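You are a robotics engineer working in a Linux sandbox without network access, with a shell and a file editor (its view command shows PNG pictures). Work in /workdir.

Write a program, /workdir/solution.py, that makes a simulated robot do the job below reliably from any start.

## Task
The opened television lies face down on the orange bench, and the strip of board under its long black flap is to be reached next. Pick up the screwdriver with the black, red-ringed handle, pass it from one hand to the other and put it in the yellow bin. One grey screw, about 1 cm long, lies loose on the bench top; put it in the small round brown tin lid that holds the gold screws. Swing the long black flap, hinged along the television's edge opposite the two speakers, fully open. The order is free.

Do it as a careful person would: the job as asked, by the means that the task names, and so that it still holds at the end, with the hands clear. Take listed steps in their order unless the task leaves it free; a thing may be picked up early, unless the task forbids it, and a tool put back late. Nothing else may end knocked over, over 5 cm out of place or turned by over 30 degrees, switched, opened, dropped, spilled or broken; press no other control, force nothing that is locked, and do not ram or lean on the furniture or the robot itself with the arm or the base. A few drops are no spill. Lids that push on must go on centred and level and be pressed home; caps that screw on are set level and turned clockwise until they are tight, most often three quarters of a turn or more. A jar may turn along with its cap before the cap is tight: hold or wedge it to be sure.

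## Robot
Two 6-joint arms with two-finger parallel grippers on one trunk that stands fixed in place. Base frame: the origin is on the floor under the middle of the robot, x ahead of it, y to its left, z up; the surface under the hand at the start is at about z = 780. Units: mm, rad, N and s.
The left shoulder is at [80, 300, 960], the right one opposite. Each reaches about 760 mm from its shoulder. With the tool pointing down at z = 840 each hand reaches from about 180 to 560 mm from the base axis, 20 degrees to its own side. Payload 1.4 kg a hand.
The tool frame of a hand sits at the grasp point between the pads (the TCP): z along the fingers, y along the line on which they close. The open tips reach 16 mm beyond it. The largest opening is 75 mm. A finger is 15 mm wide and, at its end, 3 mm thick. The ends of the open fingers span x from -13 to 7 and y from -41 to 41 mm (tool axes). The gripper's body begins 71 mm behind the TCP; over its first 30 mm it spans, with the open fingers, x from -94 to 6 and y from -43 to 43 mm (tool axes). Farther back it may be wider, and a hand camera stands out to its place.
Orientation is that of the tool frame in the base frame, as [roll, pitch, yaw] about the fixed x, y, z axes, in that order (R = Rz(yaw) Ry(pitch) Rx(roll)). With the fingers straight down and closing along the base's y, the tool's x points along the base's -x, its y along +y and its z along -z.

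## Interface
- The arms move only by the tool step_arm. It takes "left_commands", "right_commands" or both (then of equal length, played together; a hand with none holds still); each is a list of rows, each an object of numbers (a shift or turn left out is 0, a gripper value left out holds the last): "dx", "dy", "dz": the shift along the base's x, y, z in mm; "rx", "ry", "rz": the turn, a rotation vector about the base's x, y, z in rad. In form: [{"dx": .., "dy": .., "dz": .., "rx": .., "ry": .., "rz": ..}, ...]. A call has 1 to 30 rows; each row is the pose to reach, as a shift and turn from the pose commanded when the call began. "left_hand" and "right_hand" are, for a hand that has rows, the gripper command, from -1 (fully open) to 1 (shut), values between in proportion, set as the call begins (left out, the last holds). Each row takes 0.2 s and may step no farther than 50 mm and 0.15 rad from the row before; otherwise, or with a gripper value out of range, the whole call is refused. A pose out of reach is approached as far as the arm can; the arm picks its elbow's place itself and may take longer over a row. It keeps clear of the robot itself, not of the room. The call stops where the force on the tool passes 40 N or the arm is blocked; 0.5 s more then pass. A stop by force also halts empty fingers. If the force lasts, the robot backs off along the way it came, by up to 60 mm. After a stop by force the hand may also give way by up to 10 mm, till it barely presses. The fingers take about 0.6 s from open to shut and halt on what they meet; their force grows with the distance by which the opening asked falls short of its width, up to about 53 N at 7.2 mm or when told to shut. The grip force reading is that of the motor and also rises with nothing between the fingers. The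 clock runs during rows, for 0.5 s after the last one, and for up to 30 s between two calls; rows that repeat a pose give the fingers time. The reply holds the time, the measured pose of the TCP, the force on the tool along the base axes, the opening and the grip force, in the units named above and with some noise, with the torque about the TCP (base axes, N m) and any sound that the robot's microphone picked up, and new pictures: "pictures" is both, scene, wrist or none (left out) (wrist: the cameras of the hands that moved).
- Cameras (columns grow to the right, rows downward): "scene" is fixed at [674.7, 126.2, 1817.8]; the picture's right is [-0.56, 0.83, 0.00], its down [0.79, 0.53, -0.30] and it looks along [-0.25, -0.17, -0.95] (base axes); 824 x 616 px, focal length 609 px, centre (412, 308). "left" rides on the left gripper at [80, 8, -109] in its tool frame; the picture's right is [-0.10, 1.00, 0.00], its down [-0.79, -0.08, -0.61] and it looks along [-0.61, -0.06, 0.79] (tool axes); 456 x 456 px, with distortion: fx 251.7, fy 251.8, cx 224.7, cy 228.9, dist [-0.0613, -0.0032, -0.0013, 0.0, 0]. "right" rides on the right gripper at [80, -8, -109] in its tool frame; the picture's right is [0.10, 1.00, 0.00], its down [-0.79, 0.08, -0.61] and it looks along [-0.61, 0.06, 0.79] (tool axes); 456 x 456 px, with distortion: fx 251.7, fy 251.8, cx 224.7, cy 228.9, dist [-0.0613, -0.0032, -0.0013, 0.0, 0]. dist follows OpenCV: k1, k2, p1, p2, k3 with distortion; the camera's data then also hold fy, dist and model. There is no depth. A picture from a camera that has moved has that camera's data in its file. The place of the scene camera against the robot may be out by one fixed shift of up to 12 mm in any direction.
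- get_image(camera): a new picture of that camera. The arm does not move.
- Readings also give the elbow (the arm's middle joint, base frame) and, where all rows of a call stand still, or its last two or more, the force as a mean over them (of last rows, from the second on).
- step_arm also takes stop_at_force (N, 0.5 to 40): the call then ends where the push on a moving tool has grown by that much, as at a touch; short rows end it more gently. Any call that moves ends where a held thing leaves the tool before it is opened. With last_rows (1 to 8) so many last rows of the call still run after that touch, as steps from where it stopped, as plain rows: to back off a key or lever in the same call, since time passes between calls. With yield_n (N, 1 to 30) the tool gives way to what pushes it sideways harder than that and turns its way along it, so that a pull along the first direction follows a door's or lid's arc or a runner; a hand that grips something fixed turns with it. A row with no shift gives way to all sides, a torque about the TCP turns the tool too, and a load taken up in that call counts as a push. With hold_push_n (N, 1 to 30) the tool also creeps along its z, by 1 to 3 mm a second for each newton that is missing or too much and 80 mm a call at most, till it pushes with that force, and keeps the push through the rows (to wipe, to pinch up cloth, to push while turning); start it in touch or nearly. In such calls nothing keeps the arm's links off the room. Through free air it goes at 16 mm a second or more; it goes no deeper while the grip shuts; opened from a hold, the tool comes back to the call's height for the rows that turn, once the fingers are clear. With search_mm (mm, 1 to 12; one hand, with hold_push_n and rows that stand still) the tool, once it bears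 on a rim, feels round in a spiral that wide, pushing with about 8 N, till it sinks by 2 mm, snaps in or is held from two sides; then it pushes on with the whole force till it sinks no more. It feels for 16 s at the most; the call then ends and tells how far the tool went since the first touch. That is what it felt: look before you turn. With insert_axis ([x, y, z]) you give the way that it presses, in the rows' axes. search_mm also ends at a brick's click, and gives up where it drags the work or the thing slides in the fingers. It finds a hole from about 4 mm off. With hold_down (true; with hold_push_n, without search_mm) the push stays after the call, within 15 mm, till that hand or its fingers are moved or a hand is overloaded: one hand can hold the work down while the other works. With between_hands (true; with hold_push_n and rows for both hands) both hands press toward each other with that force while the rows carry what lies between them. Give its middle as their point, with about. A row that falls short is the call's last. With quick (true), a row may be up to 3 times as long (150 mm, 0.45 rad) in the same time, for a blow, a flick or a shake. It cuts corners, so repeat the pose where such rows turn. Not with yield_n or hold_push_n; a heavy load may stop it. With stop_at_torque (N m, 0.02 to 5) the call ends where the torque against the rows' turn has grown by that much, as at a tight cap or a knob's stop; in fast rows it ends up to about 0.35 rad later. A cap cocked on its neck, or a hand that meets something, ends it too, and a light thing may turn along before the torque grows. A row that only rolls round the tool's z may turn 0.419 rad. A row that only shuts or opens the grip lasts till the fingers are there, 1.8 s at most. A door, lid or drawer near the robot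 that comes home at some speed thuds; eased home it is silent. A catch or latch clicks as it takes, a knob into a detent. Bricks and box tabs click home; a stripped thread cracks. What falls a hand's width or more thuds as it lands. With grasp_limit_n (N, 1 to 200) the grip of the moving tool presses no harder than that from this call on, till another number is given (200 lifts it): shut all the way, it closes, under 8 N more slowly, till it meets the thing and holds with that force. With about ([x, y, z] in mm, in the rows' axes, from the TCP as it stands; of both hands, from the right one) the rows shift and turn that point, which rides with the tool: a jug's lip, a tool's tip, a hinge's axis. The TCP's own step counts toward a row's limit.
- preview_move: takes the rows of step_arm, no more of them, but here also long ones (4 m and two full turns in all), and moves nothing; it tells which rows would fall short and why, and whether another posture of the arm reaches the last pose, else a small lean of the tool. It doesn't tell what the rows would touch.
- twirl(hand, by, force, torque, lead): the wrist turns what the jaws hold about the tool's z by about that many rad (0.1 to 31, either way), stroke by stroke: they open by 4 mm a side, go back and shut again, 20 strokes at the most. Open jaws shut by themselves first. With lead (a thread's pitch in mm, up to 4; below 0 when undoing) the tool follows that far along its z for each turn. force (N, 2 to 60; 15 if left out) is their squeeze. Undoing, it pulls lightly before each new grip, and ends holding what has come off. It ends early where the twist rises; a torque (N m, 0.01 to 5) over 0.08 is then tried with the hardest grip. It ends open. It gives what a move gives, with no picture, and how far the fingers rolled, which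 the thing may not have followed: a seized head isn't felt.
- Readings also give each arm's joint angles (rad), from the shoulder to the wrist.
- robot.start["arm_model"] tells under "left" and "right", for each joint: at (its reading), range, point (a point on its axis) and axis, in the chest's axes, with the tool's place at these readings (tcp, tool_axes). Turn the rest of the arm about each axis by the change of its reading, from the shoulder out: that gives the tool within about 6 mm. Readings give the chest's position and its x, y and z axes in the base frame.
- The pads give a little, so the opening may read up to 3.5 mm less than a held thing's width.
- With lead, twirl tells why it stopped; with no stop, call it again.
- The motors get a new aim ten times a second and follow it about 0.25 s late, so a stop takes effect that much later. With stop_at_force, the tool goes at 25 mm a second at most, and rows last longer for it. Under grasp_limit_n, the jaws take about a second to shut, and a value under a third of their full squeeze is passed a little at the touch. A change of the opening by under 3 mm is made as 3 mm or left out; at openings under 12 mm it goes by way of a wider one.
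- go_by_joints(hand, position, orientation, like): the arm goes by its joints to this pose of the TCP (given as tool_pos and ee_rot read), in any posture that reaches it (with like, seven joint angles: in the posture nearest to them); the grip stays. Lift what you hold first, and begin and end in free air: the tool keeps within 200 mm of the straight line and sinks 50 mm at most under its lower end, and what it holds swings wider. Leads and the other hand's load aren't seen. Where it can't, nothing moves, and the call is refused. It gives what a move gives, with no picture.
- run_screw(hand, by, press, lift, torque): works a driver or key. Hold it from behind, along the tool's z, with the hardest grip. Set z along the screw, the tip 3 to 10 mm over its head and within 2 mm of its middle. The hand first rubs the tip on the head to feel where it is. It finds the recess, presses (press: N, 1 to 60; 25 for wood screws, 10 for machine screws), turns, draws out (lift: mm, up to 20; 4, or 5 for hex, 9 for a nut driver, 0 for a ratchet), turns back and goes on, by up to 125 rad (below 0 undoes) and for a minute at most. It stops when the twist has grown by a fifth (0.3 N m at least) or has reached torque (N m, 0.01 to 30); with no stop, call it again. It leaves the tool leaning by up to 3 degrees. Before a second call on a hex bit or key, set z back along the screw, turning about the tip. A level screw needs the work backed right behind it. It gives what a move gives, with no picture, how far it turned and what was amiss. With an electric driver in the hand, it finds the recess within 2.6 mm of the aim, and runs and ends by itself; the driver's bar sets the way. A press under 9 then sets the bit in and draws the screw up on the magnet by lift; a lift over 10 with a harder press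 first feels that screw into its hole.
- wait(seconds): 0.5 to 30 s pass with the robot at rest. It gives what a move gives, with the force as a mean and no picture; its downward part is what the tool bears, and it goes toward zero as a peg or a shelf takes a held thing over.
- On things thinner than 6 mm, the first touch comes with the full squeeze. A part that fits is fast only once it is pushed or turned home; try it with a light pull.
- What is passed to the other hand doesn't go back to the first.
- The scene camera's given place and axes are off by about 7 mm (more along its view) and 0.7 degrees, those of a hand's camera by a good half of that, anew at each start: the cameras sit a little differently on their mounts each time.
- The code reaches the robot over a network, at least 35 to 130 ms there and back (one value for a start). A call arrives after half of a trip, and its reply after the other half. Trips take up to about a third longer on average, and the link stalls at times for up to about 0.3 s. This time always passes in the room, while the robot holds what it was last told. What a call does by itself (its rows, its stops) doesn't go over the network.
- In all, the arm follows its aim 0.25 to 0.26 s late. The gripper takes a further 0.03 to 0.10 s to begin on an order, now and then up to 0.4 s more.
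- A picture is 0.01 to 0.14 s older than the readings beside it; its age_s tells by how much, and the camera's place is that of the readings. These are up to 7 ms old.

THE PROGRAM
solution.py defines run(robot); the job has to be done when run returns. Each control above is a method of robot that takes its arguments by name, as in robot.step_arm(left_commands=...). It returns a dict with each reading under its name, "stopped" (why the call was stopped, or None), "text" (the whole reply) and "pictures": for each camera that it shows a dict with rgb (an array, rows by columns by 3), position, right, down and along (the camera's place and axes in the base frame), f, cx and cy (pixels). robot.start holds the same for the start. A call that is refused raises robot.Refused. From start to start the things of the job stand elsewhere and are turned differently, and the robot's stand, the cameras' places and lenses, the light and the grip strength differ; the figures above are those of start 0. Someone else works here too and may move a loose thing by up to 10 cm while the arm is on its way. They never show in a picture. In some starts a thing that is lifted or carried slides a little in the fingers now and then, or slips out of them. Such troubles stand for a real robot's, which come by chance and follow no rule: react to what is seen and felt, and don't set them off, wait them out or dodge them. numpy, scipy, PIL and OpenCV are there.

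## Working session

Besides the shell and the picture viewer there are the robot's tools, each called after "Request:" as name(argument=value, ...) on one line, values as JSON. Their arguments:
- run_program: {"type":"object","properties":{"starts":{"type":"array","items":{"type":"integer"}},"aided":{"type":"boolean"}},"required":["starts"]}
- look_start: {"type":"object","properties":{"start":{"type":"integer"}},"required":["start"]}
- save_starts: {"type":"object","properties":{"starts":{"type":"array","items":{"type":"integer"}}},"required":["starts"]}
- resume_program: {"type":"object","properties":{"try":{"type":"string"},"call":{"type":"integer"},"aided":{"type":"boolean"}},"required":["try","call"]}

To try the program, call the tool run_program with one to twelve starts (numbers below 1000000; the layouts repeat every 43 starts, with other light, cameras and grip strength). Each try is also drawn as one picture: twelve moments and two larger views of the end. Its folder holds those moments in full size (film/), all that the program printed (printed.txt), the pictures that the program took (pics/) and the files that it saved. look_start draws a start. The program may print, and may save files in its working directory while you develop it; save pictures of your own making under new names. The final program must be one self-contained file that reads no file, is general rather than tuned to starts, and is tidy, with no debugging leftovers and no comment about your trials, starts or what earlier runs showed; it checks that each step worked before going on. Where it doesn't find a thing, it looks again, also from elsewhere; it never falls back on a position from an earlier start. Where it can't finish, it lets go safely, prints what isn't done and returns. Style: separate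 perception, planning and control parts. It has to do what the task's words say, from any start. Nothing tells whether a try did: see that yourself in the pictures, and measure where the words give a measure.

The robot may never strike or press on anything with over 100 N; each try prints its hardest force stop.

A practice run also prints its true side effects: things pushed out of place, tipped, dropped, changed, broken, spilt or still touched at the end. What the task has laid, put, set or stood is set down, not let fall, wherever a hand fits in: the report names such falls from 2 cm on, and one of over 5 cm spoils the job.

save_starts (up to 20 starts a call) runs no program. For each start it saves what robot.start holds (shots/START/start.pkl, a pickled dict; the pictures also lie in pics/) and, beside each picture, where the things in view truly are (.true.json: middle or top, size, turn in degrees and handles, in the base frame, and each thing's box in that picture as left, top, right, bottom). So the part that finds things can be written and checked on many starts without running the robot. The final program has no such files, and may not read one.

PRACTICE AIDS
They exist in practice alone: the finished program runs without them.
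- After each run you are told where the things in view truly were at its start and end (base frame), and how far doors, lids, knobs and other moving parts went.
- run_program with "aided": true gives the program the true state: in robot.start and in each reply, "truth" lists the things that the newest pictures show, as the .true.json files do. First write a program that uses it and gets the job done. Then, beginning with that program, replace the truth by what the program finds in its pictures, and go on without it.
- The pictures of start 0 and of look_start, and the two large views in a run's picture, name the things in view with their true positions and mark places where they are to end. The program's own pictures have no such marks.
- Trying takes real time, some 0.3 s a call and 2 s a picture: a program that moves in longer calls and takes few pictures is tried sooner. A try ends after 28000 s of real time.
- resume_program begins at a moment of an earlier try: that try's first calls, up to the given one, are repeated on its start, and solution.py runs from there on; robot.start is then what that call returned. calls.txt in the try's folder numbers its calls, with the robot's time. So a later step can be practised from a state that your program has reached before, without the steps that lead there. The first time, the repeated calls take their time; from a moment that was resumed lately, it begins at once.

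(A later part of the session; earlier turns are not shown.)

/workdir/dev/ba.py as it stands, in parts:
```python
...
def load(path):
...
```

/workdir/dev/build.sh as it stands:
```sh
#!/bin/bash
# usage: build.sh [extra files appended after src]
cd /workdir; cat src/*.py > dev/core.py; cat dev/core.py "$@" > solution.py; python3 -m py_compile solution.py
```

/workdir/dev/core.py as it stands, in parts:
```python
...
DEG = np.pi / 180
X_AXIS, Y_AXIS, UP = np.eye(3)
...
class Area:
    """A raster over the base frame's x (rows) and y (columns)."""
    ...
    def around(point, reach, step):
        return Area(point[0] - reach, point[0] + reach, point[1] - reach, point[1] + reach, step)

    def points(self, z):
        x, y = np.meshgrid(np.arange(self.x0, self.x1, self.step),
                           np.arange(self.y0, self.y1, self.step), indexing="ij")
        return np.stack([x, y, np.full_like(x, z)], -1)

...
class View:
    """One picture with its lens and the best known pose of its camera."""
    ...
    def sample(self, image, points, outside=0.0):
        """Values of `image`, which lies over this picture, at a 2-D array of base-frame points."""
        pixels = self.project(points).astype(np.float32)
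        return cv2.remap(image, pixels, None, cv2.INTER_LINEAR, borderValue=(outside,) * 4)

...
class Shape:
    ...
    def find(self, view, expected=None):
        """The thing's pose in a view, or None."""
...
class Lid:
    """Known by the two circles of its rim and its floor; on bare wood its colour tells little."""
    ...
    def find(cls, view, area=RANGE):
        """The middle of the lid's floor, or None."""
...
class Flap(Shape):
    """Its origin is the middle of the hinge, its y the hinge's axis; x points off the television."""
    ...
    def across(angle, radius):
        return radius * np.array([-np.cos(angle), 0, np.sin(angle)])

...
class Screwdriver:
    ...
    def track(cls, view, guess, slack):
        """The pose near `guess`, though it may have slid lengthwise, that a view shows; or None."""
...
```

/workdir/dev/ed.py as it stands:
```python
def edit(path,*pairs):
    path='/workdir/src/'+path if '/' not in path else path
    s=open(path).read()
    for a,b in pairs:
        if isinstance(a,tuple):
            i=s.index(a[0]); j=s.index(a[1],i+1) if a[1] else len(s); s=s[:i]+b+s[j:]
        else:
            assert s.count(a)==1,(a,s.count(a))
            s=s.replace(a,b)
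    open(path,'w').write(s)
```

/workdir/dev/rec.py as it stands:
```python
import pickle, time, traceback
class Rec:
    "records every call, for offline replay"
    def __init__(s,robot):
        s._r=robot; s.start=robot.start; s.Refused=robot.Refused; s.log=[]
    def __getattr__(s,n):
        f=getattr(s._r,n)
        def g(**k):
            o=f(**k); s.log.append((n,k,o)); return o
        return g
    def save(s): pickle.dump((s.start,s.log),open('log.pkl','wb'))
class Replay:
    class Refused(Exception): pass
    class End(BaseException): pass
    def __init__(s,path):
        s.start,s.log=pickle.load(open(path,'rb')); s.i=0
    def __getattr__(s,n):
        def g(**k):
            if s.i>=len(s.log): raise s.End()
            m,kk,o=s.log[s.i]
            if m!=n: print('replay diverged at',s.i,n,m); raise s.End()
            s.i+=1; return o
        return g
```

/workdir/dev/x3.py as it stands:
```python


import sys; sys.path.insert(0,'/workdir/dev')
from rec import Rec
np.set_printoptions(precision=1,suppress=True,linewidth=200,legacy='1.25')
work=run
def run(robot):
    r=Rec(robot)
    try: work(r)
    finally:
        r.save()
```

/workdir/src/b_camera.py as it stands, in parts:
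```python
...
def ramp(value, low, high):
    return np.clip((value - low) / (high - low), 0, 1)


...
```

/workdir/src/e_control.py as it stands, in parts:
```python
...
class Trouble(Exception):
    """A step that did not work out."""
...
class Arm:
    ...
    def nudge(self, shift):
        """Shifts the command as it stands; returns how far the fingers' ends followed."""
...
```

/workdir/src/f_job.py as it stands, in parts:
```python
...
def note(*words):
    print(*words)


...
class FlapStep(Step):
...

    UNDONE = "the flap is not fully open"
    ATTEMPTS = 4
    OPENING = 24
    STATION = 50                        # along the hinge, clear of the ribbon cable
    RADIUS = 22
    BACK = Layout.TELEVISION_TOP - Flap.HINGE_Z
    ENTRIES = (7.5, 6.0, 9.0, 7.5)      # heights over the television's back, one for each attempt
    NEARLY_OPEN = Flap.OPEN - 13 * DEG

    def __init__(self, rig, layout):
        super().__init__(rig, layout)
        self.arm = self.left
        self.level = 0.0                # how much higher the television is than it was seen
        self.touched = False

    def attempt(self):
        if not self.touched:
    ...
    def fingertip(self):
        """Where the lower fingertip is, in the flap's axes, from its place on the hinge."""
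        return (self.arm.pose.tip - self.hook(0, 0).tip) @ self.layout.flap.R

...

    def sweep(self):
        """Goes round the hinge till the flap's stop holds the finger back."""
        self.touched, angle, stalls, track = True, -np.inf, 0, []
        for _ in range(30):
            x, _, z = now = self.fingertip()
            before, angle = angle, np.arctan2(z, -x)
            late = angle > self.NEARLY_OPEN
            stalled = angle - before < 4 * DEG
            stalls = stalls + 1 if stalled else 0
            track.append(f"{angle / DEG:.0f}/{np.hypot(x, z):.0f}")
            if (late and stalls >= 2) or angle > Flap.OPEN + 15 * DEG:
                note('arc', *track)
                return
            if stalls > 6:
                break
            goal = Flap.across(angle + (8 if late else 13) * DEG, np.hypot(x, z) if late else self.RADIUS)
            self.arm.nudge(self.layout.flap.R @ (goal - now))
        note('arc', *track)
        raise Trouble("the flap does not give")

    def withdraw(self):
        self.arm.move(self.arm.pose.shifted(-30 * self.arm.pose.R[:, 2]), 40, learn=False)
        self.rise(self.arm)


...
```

```bash
cd /workdir && head -12 runs/014_start3/printed.txt; cat > dev/lidpics.py <<'E'
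"montage of the close right-hand pictures of the screw step"
import sys,pickle,cv2,numpy as np,glob
rows=[]
for d in sorted(sum([glob.glob('/workdir/runs/'+a) for a in sys.argv[1:]],[])):
    s,log=pickle.load(open(d+'/log.pkl','rb')); I=[]; z=999; op=75
    for n,k,o in log:
        if 'right_tool_pos' in o: z=o['right_tool_pos'][2]; op=o['right_opening']
        if n=='get_image' and k['camera']=='right' and z<865 and (op<12 or 17<op<23):
            im=cv2.resize(np.array(o['pictures']['right']['rgb'])[70:250,140:320,::-1],None,fx=1.2,fy=1.2,interpolation=cv2.INTER_CUBIC)
            cv2.putText(im,f"{d.split('start')[1]} z{z:.0f} o{op:.0f}",(3,14),0,.45,(255,255,255)); I.append(im)
    I=I[-7:]
    if I: rows.append(np.hstack(I+[I[0]*0]*(7-len(I))))
cv2.imwrite('/workdir/v/m.png',np.vstack(rows))
E
python3 dev/lidpics.py 014_start3
```

```text
layout [647.  266.1 804. ] [ 444.1 -429.3  780. ] [ 568.6 -218.8  781. ] [-1.6  0.3 -0.4  2.7 -3.9  1.9] [ 0.8 -0.3  0.5  0.6  2.1 -1.7]
specks [ 427. -268.  786.] s0.120 v6 b1.00 0.132; [ 569. -400.  786.] s0.027 v3 b1.00 0.030; [ 528. -122.  785.] s0.105 v1 b0.74 0.016; [ 590. -446.  779.] s0.075 v3 b1.00 0.008;
grasp [ 426.8 -268.   780. ] [ 0.  0. -1.] -175.01340933292167 27.516212616309197
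aim [ 430.5 -267.8  834.1] [ 428.2 -268.2  785. ] 0.151
aim [ 428.9 -268.7  803.3] [ 428.6 -268.2  785. ] 0.172
    held back [0.6 1.6 0.8 0.9 0.  0.1]
in tool [ 1.6 -0.1 11.9] lowest 780.8963950357713
opening 4.3
release [ 568.  -218.   783.2] [ 0.3  0.1 -0.9] -170.836410376812 808.0
lid [ 564.9 -217.6  781. ] 0.74143636 4.3
lid [ 564.9 -217.6  781. ] 0.6922958 4.3
    held back [1.7 1.1 0.7 1.4 0.5 0.9 0.1 0. ]
```

View /workdir/v/m.png

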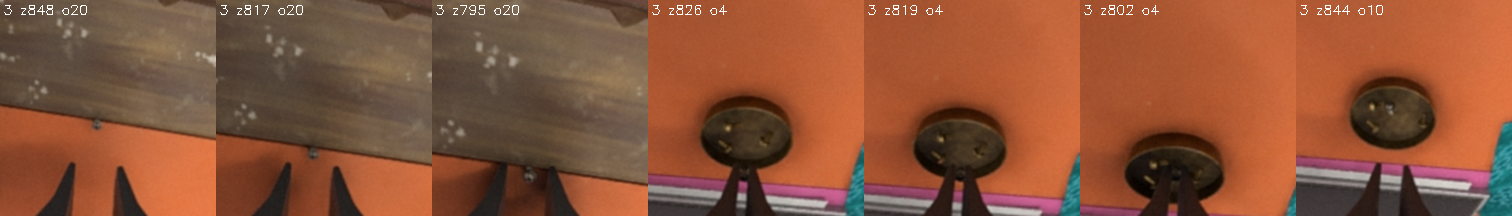

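```bash
cd /workdir && cat > dev/lidtop.py <<'E'
"top views of the lid from each close picture"
import sys,pickle,glob; sys.path.insert(0,'/workdir/dev')
from core import *
rows=[]
for d in sorted(sum([glob.glob('/workdir/runs/'+a) for a in sys.argv[1:]],[])):
    s,log=pickle.load(open(d+'/log.pkl','rb')); I=[]; z=999; op=75
    for n,k,o in log:
        if 'right_tool_pos' in o: z=o['right_tool_pos'][2]; op=o['right_opening']
        if n=='get_image' and k['camera']=='right' and z<925 and op<12:
            v=View('right',o['pictures']['right']); p=Lid.find(v)
            if p is None: continue
            im=v.sample(v.rgb,Area.around(p,30,.25).points(784))[:,:,::-1].astype(float); im=np.uint8(np.clip(im*90/np.median(im[60:180,60:180]),0,255))
            im=np.ascontiguousarray(im); cv2.putText(im,f"{d.split('start')[1]} z{z:.0f} o{op:.0f}",(3,14),0,.45,(255,255,255)); I.append(im)
    if I: rows+= [I[0],I[-1]]
while len(rows)%6: rows.append(rows[0]*0)
cv2.imwrite('/workdir/v/m.png',np.vstack([np.hstack(rows[i:i+6]) for i in range(0,len(rows),6)]))
E
python3 dev/lidtop.py 014_start3 009_start2
```

```text
(no output)
```

View /workdir/v/m.png

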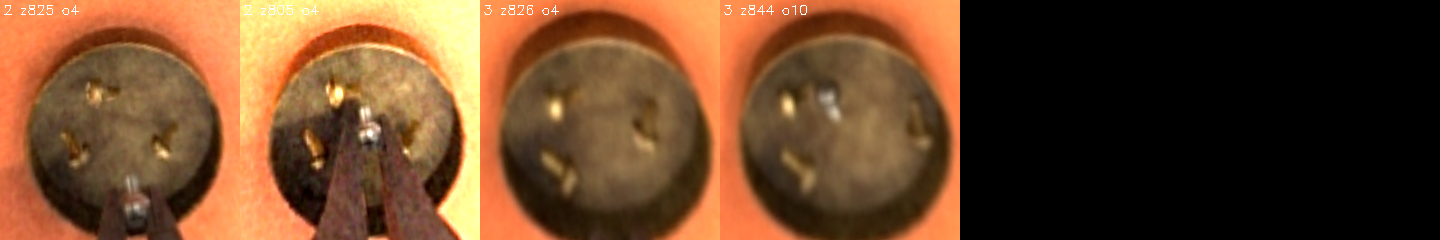

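```bash
cd /workdir && python3 - <<'E'
import sys; sys.path.insert(0,'/workdir/dev')
from ed import edit
edit('f_job.py',
('    NEARLY_OPEN = Flap.OPEN - 13 * DEG\n',''),
(('    def sweep(self):','    def withdraw('),'''    def sweep(self):
        """Goes round the hinge, then straight down till the flap's stop holds the finger back."""
        self.touched, angle, stalls, track = True, -np.inf, 0, []
        for _ in range(40):
            x, _, z = now = self.fingertip()
            before, angle = angle, np.arctan2(z, -x) % (2 * np.pi) if x > 0 else np.arctan2(z, -x)
            stalls = stalls + 1 if angle - before < 2 * DEG else 0
            track.append(f"{angle / DEG:.0f}/{np.hypot(x, z):.0f}")
            if angle > Flap.OPEN - 11 * DEG and stalls >= 2:
                note('arc', *track)
                return
            if angle > Flap.OPEN + 25 * DEG or stalls > 7:
                break
            ahead = Flap.across(angle + 13 * DEG, self.RADIUS + 3 * ramp(angle / DEG, 50, 110))
            self.arm.nudge(self.layout.flap.R @ (ahead - now) if angle < 120 * DEG else -3 * UP)
        note('arc', *track)
        raise Trouble("the finger did not meet the flap's stop")

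'''),
(' % (2 * np.pi) if x > 0 else np.arctan2(z, -x)',''))
E
dev/build.sh dev/x3.py
```

```text
(no output)
```

Request:
run_program(starts=[1,6,8,25])

```text
start 1: the program ran to its end; ended at 511 s after 284 calls; force stops 0; side effects: none; picture: runs/015_start1/film.png
truly, at the start (base frame, mm): black cross-head screwdriver middle [487.0, -14.0, 807.0], turned -150.0 degrees; salvage bin middle [514.0, -390.0, 817.0], turned -22.0 degrees; spare screw middle [426.0, -234.0, 784.0], turned -177.0 degrees; tin lid middle [621.0, -243.0, 784.0], turned 77.0 degrees; source board cover middle [688.0, 211.0, 808.0], turned to -0.0 degrees (shut 0.0, open 130.0); left speaker middle [377.0, 304.0, 813.0], turned -85.0 degrees; left speaker lead middle [414.0, 262.0, 806.0]; key lead middle [438.0, 246.0, 802.0]; speaker lead plug middle [446.0, 235.0, 808.0], turned 170.0 degrees; backlight lead middle [459.0, 367.0, 801.0]; key lead plug middle [484.0, 239.0, 808.0], turned 169.0 degrees; tape over the leads middle [495.0, 270.0, 800.0], its own corners [[460.0, 254.0, 799.0], [534.0, 270.0, 799.0], [531.0, 286.0, 799.0], [456.0, 270.0, 799.0]], 100% lying open; tape on the bracket middle [400.0, 192.0, 801.0], its own corners [[388.0, 231.0, 801.0], [395.0, 151.0, 801.0], [413.0, 153.0, 801.0], [405.0, 233.0, 801.0]], 100% lying open; board screw middle [437.0, 188.0, 804.0], turned -85.0 degrees; backlight lead plug middle [505.0, 241.0, 808.0], turned 170.0 degrees; right speaker lead middle [427.0, 182.0, 803.0]
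truly, at the end (base frame, mm): black cross-head screwdriver middle [526.0, -4.0, 807.0], turned 30.0 degrees; salvage bin middle [514.0, -390.0, 817.0], turned -22.0 degrees; tin lid middle [621.0, -243.0, 784.0], turned 77.0 degrees; source board cover middle [721.0, 215.0, 813.0], turned to 130.0 degrees (shut 0.0, open 130.0); left speaker middle [379.0, 304.0, 813.0], turned -85.0 degrees; tape on the backlight lead middle [472.0, 401.0, 799.0], its own corners [[440.0, 382.0, 799.0], [508.0, 403.0, 799.0], [503.0, 419.0, 799.0], [435.0, 398.0, 799.0]], 100% lying open; backlight lead middle [461.0, 367.0, 801.0]; left speaker lead middle [415.0, 262.0, 806.0]; key lead middle [439.0, 247.0, 802.0]; speaker lead plug middle [448.0, 236.0, 808.0], turned 170.0 degrees; key and sensor board middle [371.0, 187.0, 795.0], turned -85.0 degrees; tape over the leads middle [497.0, 271.0, 800.0], its own corners [[462.0, 254.0, 799.0], [536.0, 270.0, 799.0], [533.0, 287.0, 799.0], [458.0, 271.0, 799.0]], 100% lying open; tape on the bracket middle [402.0, 193.0, 801.0], its own corners [[389.0, 232.0, 801.0], [397.0, 152.0, 801.0], [415.0, 154.0, 801.0], [407.0, 234.0, 801.0]], 100% lying open; key lead plug middle [486.0, 239.0, 808.0], turned 170.0 degrees; right speaker lead middle [428.0, 183.0, 803.0]; backlight lead plug middle [507.0, 241.0, 808.0], turned 170.0 degrees
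truly, parts that move: source board cover turns from 0 (shut) to 130 (open) degrees: -0 at the start, -0 to 130 on the way, 130 at the end
-0.1, -0.1]), array([56.2, -1.5, 10.8]), (array([0, 1, 2, 3]), array([1.1, 3.4, 1. , 2.7]), 5.1))
  offered [415.6  -8.3 832.4] (array([-2.3,  0.6, -2.1]), array([55.8, -2.2, 13. ]), (array([0, 1, 2]), array([0.7, 4.4, 0.8]), 5.2))
  clasp [14.4  1.4  0. ] 18.5
  inspect 18.5 [14.4  0.   0. ] (array([-0.5,  2.4, -6.5]), array([-44.6,   0.7,  36. ]), (array([0, 1, 2, 3]), array([0.3, 2. , 1.5, 6.8]), 31.7))
Trouble: the right hand has no clear way to [ 565. -329.  791.]
  inspect 18.5 [-0.5  2.4 -6.5] (array([-14.9,   1.6,   1.5]), array([-39.9,   3. ,  41. ]), (array([0, 1, 2, 3]), array([0.3, 0.5, 0.4, 0.3]), 22.9))
Trouble: the right hand has no clear way to [ 575. -319.  789.]
  inspect 18.5 [-14.9   1.6   1.5] (array([-15.1,   1.6,   1.6]), array([-39.8,   3. ,  41.1]), (array([0, 1, 2, 3]), array([0.1, 0.5, 0.5, 0.1]), 0.3))
Trouble: the right hand has no clear way to [ 575. -319.  789.]
  inspect 18.5 [-15.1   1.6   1.6] (array([-15.2,   1.6,   1.7]), array([-39.8,   3. ,  41.1]), (array([0, 1, 2, 3]), array([0.1, 0.5, 0.5, 0.1]), 0.2))
Trouble: the right hand has no clear way to [ 576. -318.  789.]
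  inspect 18.5 [-15.2   1.6   1.7] (array([-15.4,   1.6,   1.8]), array([-39.8,   3. ,  41.1]), (array([0, 1, 2, 3]), array([0.1, 0.5, 0.5, 0.1]), 0.2))
Trouble: the right hand has no clear way to [ 576. -318.  789.]
  inspect 18.5 [-15.4   1.6   1.8] (array([-15.4,   1.6,   1.9]), array([-39.8,   3. ,  41.1]), (array([0, 1, 2, 3]), array([0.1, 0.5, 0.5, 0.1]), 0.2))
Trouble: the right hand has no clear way to [ 576. -318.  789.]
  inspect 18.5 [-15.4   1.6   1.9] (array([-15.6,   1.6,   2. ]), array([-39.8,   3. ,  41.1]), (array([0, 1, 2, 3]), array([0.1, 0.5, 0.5, 0.1]), 0.2))
Trouble: the right hand has no clear way to [ 576. -318.  789.]
  inspect 18.5 [-15.6   1.6   2. ] (array([-15.7,   1.6,   2.1]), array([-39.8,   3. ,  41.1]), (array([0, 1, 2, 3]), array([0.1, 0.5, 0.5, 0.1]), 0.2))
Trouble: the right hand has no clear way to [ 576. -318.  789.]
    held back [ 0.   0.2  0.1 -0.1 -0.   0.3  0.1]
flap [712.  225.7 804. ] [712.3 233.9 804. ] -> [706.3 234.8 804. ] 5.684515071422064 0.38833508186467913 0.6909719705581665
    held back [ 1.3  1.6  1.5  0.8  0.6 -0.  -0. ]
level 2.711839293246044 [-53.8  -1.6  -1.3]
in [-41.3   0.1   1.9] [-3.4 -0.3  2.2]
arc 5/23 22/21 36/22 51/22 59/21 70/22 82/22 95/25 108/24 122/26 124/24 128/22 133/20 136/21 142/19 142/22 149/19 150/19 150/21
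flap seen 169 0.0
Not done: the screwdriver is not in the yellow bin.

start 6: the program ran to its end; ended at 298 s after 182 calls; force stops 0; side effects: none; picture: runs/015_start6/film.png
truly, at the start (base frame, mm): black cross-head screwdriver middle [437.0, 36.0, 807.0], turned -150.0 degrees; salvage bin middle [450.0, -320.0, 817.0], turned 0.0 degrees; tin lid middle [561.0, -331.0, 784.0], turned -14.0 degrees; source board cover middle [638.0, 261.0, 808.0], turned to -0.0 degrees (shut 0.0, open 130.0); speaker lead plug middle [396.0, 285.0, 808.0], turned 170.0 degrees; key lead middle [388.0, 296.0, 802.0]; key lead plug middle [434.0, 289.0, 808.0], turned 169.0 degrees; left speaker lead middle [364.0, 312.0, 806.0]; backlight lead plug middle [455.0, 291.0, 808.0], turned 170.0 degrees; tape over the leads middle [445.0, 320.0, 800.0], its own corners [[410.0, 304.0, 799.0], [484.0, 320.0, 799.0], [481.0, 336.0, 799.0], [406.0, 320.0, 799.0]], 100% lying open; board screw middle [387.0, 238.0, 804.0], turned -85.0 degrees; right speaker lead middle [377.0, 232.0, 803.0]; tape on the bracket middle [350.0, 242.0, 801.0], its own corners [[338.0, 281.0, 801.0], [345.0, 201.0, 801.0], [363.0, 203.0, 801.0], [355.0, 283.0, 801.0]], 100% lying open; left speaker middle [327.0, 354.0, 813.0], turned -85.0 degrees; television bezel middle [483.0, 252.0, 789.0], turned -85.0 degrees; key and sensor board middle [319.0, 236.0, 795.0], turned -85.0 degrees
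truly, at the end (base frame, mm): black cross-head screwdriver middle [428.0, -397.0, 790.0], turned 86.0 degrees; salvage bin middle [421.0, -387.0, 817.0], turned -1.0 degrees; tin lid middle [562.0, -330.0, 784.0], turned -14.0 degrees; source board cover middle [672.0, 265.0, 813.0], turned to 130.0 degrees (shut 0.0, open 130.0); left speaker middle [331.0, 356.0, 813.0], turned -85.0 degrees; backlight lead middle [413.0, 418.0, 801.0]; left speaker lead middle [367.0, 313.0, 806.0]; key lead middle [391.0, 298.0, 802.0]; speaker lead plug middle [400.0, 286.0, 808.0], turned 170.0 degrees; tape over the leads middle [449.0, 322.0, 800.0], its own corners [[413.0, 305.0, 799.0], [488.0, 321.0, 799.0], [484.0, 337.0, 799.0], [410.0, 322.0, 799.0]], 100% lying open; key lead plug middle [437.0, 290.0, 808.0], turned 169.0 degrees; tape on the bracket middle [353.0, 244.0, 801.0], its own corners [[341.0, 283.0, 801.0], [348.0, 203.0, 801.0], [366.0, 205.0, 801.0], [359.0, 284.0, 801.0]], 100% lying open; key and sensor board middle [322.0, 238.0, 795.0], turned -85.0 degrees; backlight lead plug middle [458.0, 292.0, 809.0], turned 169.0 degrees; right speaker lead middle [379.0, 234.0, 803.0]; television bezel middle [486.0, 253.0, 789.0], turned -85.0 degrees
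truly, parts that move: source board cover turns from 0 (shut) to 130 (open) degrees: -0 at the start, -0 to 130 on the way, 130 at the end
9028134743617
opening 4.3
release [ 549.8 -332.4  783.2] [ 0.2 -0.3 -0.9] 131.25935385802637 818.0
lid [ 549.9 -335.1  781. ] 0.7711098 4.3
lid [ 549.9 -335.1  781. ] 0.7064847 4.3
    held back [0.4 1.6 0.8 1.2 0.3 0.1]
at [0.  0.4 4.3]
grey in lid 0.338
sd [486.7  68.4 808.8] -150.62206732015804 grasp [473.8  61.1 802.3] [ 0.2  0.1 -1. ] -150.62206732015804
  seen [486.1  68.4 809.8] -150.110320573654 -1.320693961857142
  seen [486.4  68.2 809.6] -150.2340846674371 -2.461987947317926
  at [-1.2  0.2 -0.7]
  clasp [-16.9  -0.8  11.7] 17.0
  inspect 17.0 [-16.9  -0.   11.7] (array([-17.2,  -0.2,  13.2]), array([56.5,  0. , -9.4]), (array([1, 2, 3]), array([0.1, 0.2, 0.1]), 1.7))
handover [495.3  28.  844.7] [ 0.2 -0.8 -0.6] [ 0.4  0.7 -0.5] 844.6845047406533
  inspect 17.0 [-17.2  -0.2  13.2] (array([-17.5,  -1.8,  12.3]), array([56.7,  0.7, -8.3]), (array([1, 2, 3]), array([0.9, 0.4, 0.1]), 3.1))
  offered [512.6  34.  848.1] (array([-4.3,  0.1,  0.5]), array([-57.3,   1.8,   0.7]), (array([0, 1, 2, 3]), array([0.9, 0.7, 0.4, 0.3]), 7.2))
  offered [508.3  34.1 848.6] (array([-2.3, -0.2,  1.5]), array([-57.3,   1.9,   0.2]), (array([0, 1, 2, 3]), array([0.6, 0.6, 0.5, 0.4]), 3.2))
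  offered [506.   33.9 850.1] (array([-3. , -0.1,  1.9]), array([-57.2,   2.2,  -1.1]), (array([1, 2, 3]), array([0.3, 0.8, 0.3]), 4.8))
  clasp [-65.4  -0.7  33.3] 14.4
  inspect 14.4 [-65.4  -0.   33.3] (array([-64. ,  -0.9,  31.9]), array([ 52.9,   1.2, -21.9]), (array([1, 2, 3]), array([0.9, 0.9, 0.4]), 3.3))
release [ 410.7 -382.1  782.7] [ 0.  -0.4 -0.9] 90.15611009718869 8.977191441376315
  inspect 14.4 [-64.   -0.9  31.9] (array([-63.3,   1.5,  32.1]), array([ 52.5,  -0.5, -22.9]), (array([1, 2, 3]), array([0.4, 1. , 0.7]), 4.3))
bin [ 411.2 -382.8  780. ] -91.06830007944887 [ 410.2 -389.8  780. ] -91.47087488488812 0.6067555392368602 0.7959284782409668
release [ 409.3 -389.8  782. ] [-0.  -0.4 -0.9] 88.00448465690458 9.647750822583307
    held back [0.6 1.3 0.7 0.2 0.9 0.6 0.1 0. ]
set down [ 3.1 -0.4  3.3] [ 411.3 -454.5  796.5]
lies [ 79.3   2.3   9.3 -49.6   6.9   9.9]
flap [649.8 262.5 804. ] [648.1 264.5 804. ] -> [643.2 264.8 804. ] 5.393068341068234 0.4300214471909415 0.7013888955116272
    held back [0.6 1.3 0.9 1.1 1.3 0.1 0.1]
level -0.2745890915292648 [-56.8  -0.7  -4.3]
in [-41.9   0.9   0.7] [-4.9 -0.8  0.5]
arc 5/23 9/22 15/22 32/23 51/23 66/24 82/23 94/24 105/24 120/25 132/27 137/26 139/23 148/21 153/20 152/22 157/21 157/21 156/24
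flap seen 177 0.0
Done.

start 8: the program ran to its end; ended at 362 s after 235 calls; force stops 1, the hardest at 40 N; side effects: none; picture: runs/015_start8/film.png
truly, at the start (base frame, mm): black cross-head screwdriver middle [437.0, -14.0, 807.0], turned -150.0 degrees; salvage bin middle [448.0, -408.0, 817.0], turned 21.0 degrees; spare screw middle [396.0, -166.0, 784.0], turned -113.0 degrees; tin lid middle [433.0, -243.0, 784.0], turned 77.0 degrees; source board cover middle [638.0, 211.0, 808.0], turned to -0.0 degrees (shut 0.0, open 130.0); left speaker lead middle [364.0, 262.0, 806.0]; left speaker middle [327.0, 304.0, 813.0], turned -85.0 degrees; key lead middle [388.0, 246.0, 802.0]; speaker lead plug middle [396.0, 235.0, 808.0], turned 170.0 degrees; tape over the leads middle [445.0, 270.0, 800.0], its own corners [[410.0, 254.0, 799.0], [484.0, 270.0, 799.0], [481.0, 286.0, 799.0], [406.0, 270.0, 799.0]], 100% lying open; key lead plug middle [434.0, 239.0, 808.0], turned 169.0 degrees; backlight lead middle [409.0, 367.0, 801.0]; spare screw middle [424.0, -251.0, 786.0], turned 151.0 degrees; spare screw middle [439.0, -255.0, 786.0], turned 172.0 degrees; backlight lead plug middle [455.0, 241.0, 808.0], turned 170.0 degrees; spare screw middle [432.0, -232.0, 786.0], turned -149.0 degrees
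truly, at the end (base frame, mm): black cross-head screwdriver middle [465.0, -500.0, 790.0], turned 103.0 degrees; salvage bin middle [466.0, -488.0, 817.0], turned 16.0 degrees; spare screw middle [431.0, -246.0, 788.0], turned -133.0 degrees; tin lid middle [433.0, -245.0, 784.0], turned 77.0 degrees; source board cover middle [671.0, 214.0, 813.0], turned to 130.0 degrees (shut 0.0, open 130.0); left speaker middle [329.0, 304.0, 813.0], turned -85.0 degrees; tape on the backlight lead middle [422.0, 401.0, 799.0], its own corners [[390.0, 382.0, 799.0], [459.0, 403.0, 799.0], [453.0, 420.0, 799.0], [385.0, 398.0, 799.0]], 100% lying open; backlight lead middle [412.0, 367.0, 801.0]; left speaker lead middle [365.0, 262.0, 806.0]; key lead middle [390.0, 247.0, 802.0]; speaker lead plug middle [398.0, 236.0, 808.0], turned 170.0 degrees; spare screw middle [422.0, -252.0, 786.0], turned 165.0 degrees; tape over the leads middle [447.0, 271.0, 800.0], its own corners [[412.0, 254.0, 799.0], [486.0, 270.0, 799.0], [483.0, 287.0, 799.0], [408.0, 271.0, 799.0]], 100% lying open; key lead plug middle [436.0, 239.0, 808.0], turned 169.0 degrees; tape on the bracket middle [352.0, 193.0, 801.0], its own corners [[339.0, 232.0, 801.0], [347.0, 152.0, 801.0], [365.0, 154.0, 801.0], [357.0, 234.0, 801.0]], 100% lying open; key and sensor board middle [321.0, 187.0, 795.0], turned -85.0 degrees
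truly, parts that move: source board cover turns from 0 (shut) to 130 (open) degrees: -0 at the start, -0 to 130 on the way, 130 at the end
8
  seen [505.7  15.1 809. ] -149.84133091113483 -1.2498216905926058
  seen [506.2  15.  809. ] -149.79766557884733 -2.343107612317936
    held back [0.8 0.7 0.4 0. ]
  at [-0.4 -0.2  0.9]
  clasp [-16.1   0.1  15.2] 17.5
  inspect 17.5 [-16.1   0.   15.2] (array([-16.5,  -0.4,  13.4]), array([ 56.3,  -1.1, -10.7]), (array([1, 2, 3]), array([0.3, 0.5, 0.5]), 3.3))
handover [518.8 -22.9 844.2] [ 0.2 -0.8 -0.6] [ 0.4  0.7 -0.5] 844.1753889260623
  inspect 17.5 [-16.5  -0.4  13.4] (array([-17.1,  -1.8,  12.6]), array([56.6, -0.7, -9.1]), (array([1, 2, 3]), array([1.3, 0.8, 0.1]), 3.2))
  offered [535.2 -16.3 845.5] (array([-2.3, -1. , -2.4]), array([-57.3,  -0.4,   0.1]), (array([0, 1, 2, 3]), array([0.7, 0.8, 0.2, 0.2]), 4.7))
  offered [532.9 -17.3 843.1] (array([-2.9,  1.3,  0.3]), array([-57.3,  -0.3,  -0.2]), (array([0, 1, 2, 3]), array([0.3, 0.2, 0.6, 0.3]), 3.5))
  offered [529.9 -16.  843.4] (array([-2.8, -0.1,  0.9]), array([-57.3,  -0.1,  -0.9]), (array([0, 1, 2, 3]), array([0.3, 0.1, 1.2, 0.5]), 3.6))
  clasp [-64.6   0.7  36.5] 14.3
  inspect 14.3 [-64.6   0.   36.5] (array([-62.5,   1.1,  34.6]), array([ 52. ,  -0.9, -24. ]), (array([0, 1, 2, 3]), array([2.2, 0.6, 1.2, 0.5]), 3.8))
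release [ 476.7 -491.1  783.3] [ 0.1 -0.4 -0.9] 104.87259895450543 9.660219077998224
  inspect 14.3 [-62.5   1.1  34.6] (array([-62.7,   1.9,  34.9]), array([ 51.8,  -1.6, -24.4]), (array([1, 2, 3]), array([0.5, 0.9, 0.5]), 1.6))
bin [ 476.9 -491.1  780. ] -74.21226452473158 [ 478.1 -492.8  780. ] -74.48434100539227 0.5431258725351579 0.8018124103546143
release [ 478.  -492.5  782.9] [ 0.1 -0.4 -0.9] 103.90909114341963 9.133276777005904
    held back [1.1 0.5 1.2 0.3 0.6 0.1 0.1]
set down [-0.4 -0.2  3.5] [ 494.9 -555.   796.4]
lies [ 81.9  -7.7   9.3 -47.   -3.8   9.8]
flap [673.3 210.6 804. ] [668. 212. 804.] -> [664.2 212.  804. ] 5.152778552804113 0.4367264218867485 0.6874998807907104
    held back [ 0.8 -0.   1.   1.2  1.5  1.   0.6 -0.   0. ]
level -0.33833635924941063 [-56.5  -0.2  -4.3]
in [-41.2   1.1   1.3] [-4.7 -0.2  1. ]
Trouble: stopped in row 2 (left hand): the force on the tool passed its limit at 40 N (the readings are from after the stop); the commanded pose is now the measured one
    held back [ 1.3  0.8  1.   0.3  1.4  0.  -0.3]
level 0.41197132010893256 [-56.2  -0.4  -3.6]
in [-40.6  -0.1   1.8] [-5.3  0.6  1. ]
arc 2/22 6/22 14/22 27/21 43/22 58/24 75/26 86/22 100/25 113/24 125/24 130/21 137/17 142/17 160/14 160/14 161/14
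flap seen 177 0.0
Done.

start 25: the program ran to its end; ended at 337 s after 202 calls; force stops 1, the hardest at 40 N; side effects: none; picture: runs/015_start25/film.png
truly, at the start (base frame, mm): black cross-head screwdriver middle [387.0, 86.0, 807.0], turned -150.0 degrees; salvage bin middle [410.0, -233.0, 817.0], turned 5.0 degrees; tin lid middle [524.0, -200.0, 784.0], turned 173.0 degrees; source board cover middle [588.0, 311.0, 808.0], turned to -0.0 degrees (shut 0.0, open 130.0); key lead plug middle [384.0, 339.0, 808.0], turned 169.0 degrees; backlight lead plug middle [405.0, 341.0, 808.0], turned 170.0 degrees; main board middle [411.0, 253.0, 812.0], turned 170.0 degrees; speaker lead plug middle [346.0, 335.0, 808.0], turned 170.0 degrees; board screw middle [337.0, 288.0, 804.0], turned -85.0 degrees; board screw middle [456.0, 305.0, 805.0], turned -85.0 degrees; opened television middle [440.0, 303.0, 801.0], turned -85.0 degrees; television bezel middle [433.0, 302.0, 789.0], turned -85.0 degrees; right speaker lead middle [327.0, 282.0, 803.0]; tape over the leads middle [395.0, 370.0, 800.0], its own corners [[360.0, 354.0, 799.0], [434.0, 370.0, 799.0], [431.0, 386.0, 799.0], [356.0, 370.0, 799.0]], 100% lying open; key lead middle [338.0, 346.0, 802.0]; tape on the bracket middle [300.0, 292.0, 801.0], its own corners [[288.0, 331.0, 801.0], [295.0, 251.0, 801.0], [313.0, 253.0, 801.0], [305.0, 333.0, 801.0]], 100% lying open
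truly, at the end (base frame, mm): black cross-head screwdriver middle [411.0, -224.0, 790.0], turned -88.0 degrees; salvage bin middle [408.0, -233.0, 817.0], turned 5.0 degrees; tin lid middle [524.0, -200.0, 784.0], turned 173.0 degrees; source board cover middle [622.0, 315.0, 813.0], turned to 130.0 degrees (shut 0.0, open 130.0); left speaker middle [281.0, 405.0, 813.0], turned -85.0 degrees; backlight lead middle [363.0, 468.0, 801.0]; left speaker lead middle [317.0, 363.0, 806.0]; tape on the backlight lead middle [374.0, 501.0, 799.0], its own corners [[342.0, 483.0, 799.0], [410.0, 504.0, 799.0], [405.0, 520.0, 799.0], [337.0, 499.0, 799.0]], 100% lying open; key lead middle [341.0, 348.0, 802.0]; tape over the leads middle [399.0, 371.0, 800.0], its own corners [[363.0, 355.0, 799.0], [438.0, 371.0, 799.0], [435.0, 387.0, 799.0], [360.0, 371.0, 799.0]], 100% lying open; key lead plug middle [387.0, 340.0, 808.0], turned 168.0 degrees; tape on the bracket middle [303.0, 294.0, 801.0], its own corners [[291.0, 333.0, 801.0], [298.0, 253.0, 801.0], [316.0, 255.0, 801.0], [309.0, 334.0, 801.0]], 100% lying open; key and sensor board middle [272.0, 288.0, 795.0], turned -85.0 degrees; right speaker lead middle [330.0, 284.0, 803.0]; television bezel middle [436.0, 303.0, 789.0], turned -85.0 degrees; opened television middle [443.0, 304.0, 801.0], turned -85.0 degrees
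truly, parts that move: source board cover turns from 0 (shut) to 130 (open) degrees: -0 at the start, -0 to 130 on the way, 130 at the end
p [435.2 104.3 802.3] [ 0.2  0.1 -1. ] -151.385057868409
  seen [448.6 110.7 807.7] -151.20305647953438 -0.8168117026620546
  seen [449.1 110.4 807.9] -151.28990269960798 -1.9456619201892853
  at [-0.5 -0.5 -0.4]
  clasp [-16.5   0.2  11.9] 17.0
  inspect 17.0 [-16.5   0.   11.9] (array([-16.9,  -0.4,  11.2]), array([56.6,  0.4, -8.8]), (array([1, 2, 3]), array([0.3, 0.2, 0.1]), 1.4))
handover [456.6  71.5 843.6] [ 0.2 -0.8 -0.6] [ 0.4  0.7 -0.5] 843.5762352188469
  inspect 17.0 [-16.9  -0.4  11.2] (array([-16.9,  -1.5,  10.5]), array([56.7,  0.8, -8.5]), (array([1, 2, 3]), array([1. , 0.8, 0.1]), 1.7))
  offered [470.5  79.1 844.6] (array([-4.1,  0.5,  0.8]), array([-57.3,   1.8,   0.8]), (array([0, 1, 2, 3]), array([1.2, 0.8, 0.4, 0.3]), 6.4))
  offered [466.4  79.7 845.4] (array([-2.1, -0.5,  2.1]), array([-57.3,   2. ,  -0.5]), (array([1, 2, 3]), array([0.1, 0.4, 0.3]), 4.2))
  offered [464.3  79.2 847.5] (array([-0.1, -0.6,  3.3]), array([-57.1,   3.1,  -3.4]), (array([1, 2, 3]), array([3.1, 0.6, 0.5]), 6.0))
  clasp [-67.2   2.6  33.8] 14.4
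  inspect 14.4 [-67.2   0.   33.8] (array([-62. ,   0.3,  34.2]), array([ 52.3,   0. , -23.5]), (array([0, 1, 2, 3]), array([1.5, 1.1, 1.3, 0.7]), 8.3))
release [ 405.7 -237.9  783.7] [-0.   0.4 -0.9] -85.97663678165338 9.814736549355159
  inspect 14.4 [-62.    0.3  34.2] (array([-60.7,  -0.9,  33.5]), array([ 52. ,   0.7, -24.1]), (array([0, 1, 2, 3]), array([0.3, 0.4, 1.8, 0.6]), 2.8))
bin [ 405.4 -238.5  780. ] -86.00662647199822 [ 406.2 -240.8  780. ] -86.69213555221238 0.5383224124501321 0.7695035934448242
release [ 405.9 -238.7  782.8] [-0.   0.4 -0.9] -86.02722554500183 9.90137470286602
    held back [0.8 1.3 0.8 0.8 1.2 0.1 0.7 0.1 0. ]
set down [1.4 0.2 1.9] [ 404.  -176.2  794.4]
lies [-77.1   2.5   9.1  51.9   1.7  10.3]
flap [611.4 306.8 804. ] [612.6 303.1 804. ] -> [607.4 303.2 804. ] 4.067727518460534 0.35653696076187685 0.7638888955116272
Trouble: stopped in row 2 (left hand): the force on the tool passed its limit at 40 N (the readings are from after the stop); the commanded pose is now the measured one
flap [607.4 303.2 804. ] [612.4 302.8 804. ] -> [608.2 303.6 804. ] 4.003699137942162 0.3952095997371656 0.7743054032325745
    held back [0.8 1.3 1.2 1.3 0.5 1.1 0.1 0.1]
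level -2.5338703338386495 [-57.4  -1.1  -6.5]
in [-40.9  -1.1   2.1] [-4.4 -1.9  1.2]
arc 3/22 5/22 19/23 25/22 39/21 57/24 73/25 83/23 96/24 111/24 125/25 129/23 136/20 141/19 146/19 154/19 156/21 156/22
flap seen 183 0.0
Done.
```

```bash
cd /workdir && ls . src dev && wc -l src/*.py && cat dev/build.sh && cat dev/x3.py
```

```text
.:
__pycache__
dev
pics
runs
shots
solution.py
src
start0
v

dev:
__pycache__
ba.py
ba2.py
build.sh
cache.py
core.py
crop.py
d1.py
d2.py
d3.py
d4.py
d5.py
d6.py
d7.py
d8.py
d9.py
ed.py
geo.py
kin.py
lib.py
lidpics.py
lidtop.py
map1.pkl
map15.pkl
map16.pkl
map25.pkl
map2b.pkl
map3.pkl
map7.pkl
map8.pkl
map9.pkl
mont.py
rec.py
tab.py
x1.py
x2.py
x3.py
x_survey.py

src:
a_geometry.py
b_camera.py
c_things.py
d_planning.py
e_control.py
f_job.py
  206 src/a_geometry.py
  489 src/b_camera.py
  394 src/c_things.py
  236 src/d_planning.py
  211 src/e_control.py
  573 src/f_job.py
 2109 total
#!/bin/bash
# usage: build.sh [extra files appended after src]
cd /workdir; cat src/*.py > dev/core.py; cat dev/core.py "$@" > solution.py; python3 -m py_compile solution.py


import sys; sys.path.insert(0,'/workdir/dev')
from rec import Rec
np.set_printoptions(precision=1,suppress=True,linewidth=200,legacy='1.25')
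work=run
def run(robot):
    r=Rec(robot)
    try: work(r)
    finally:
        r.save()
```

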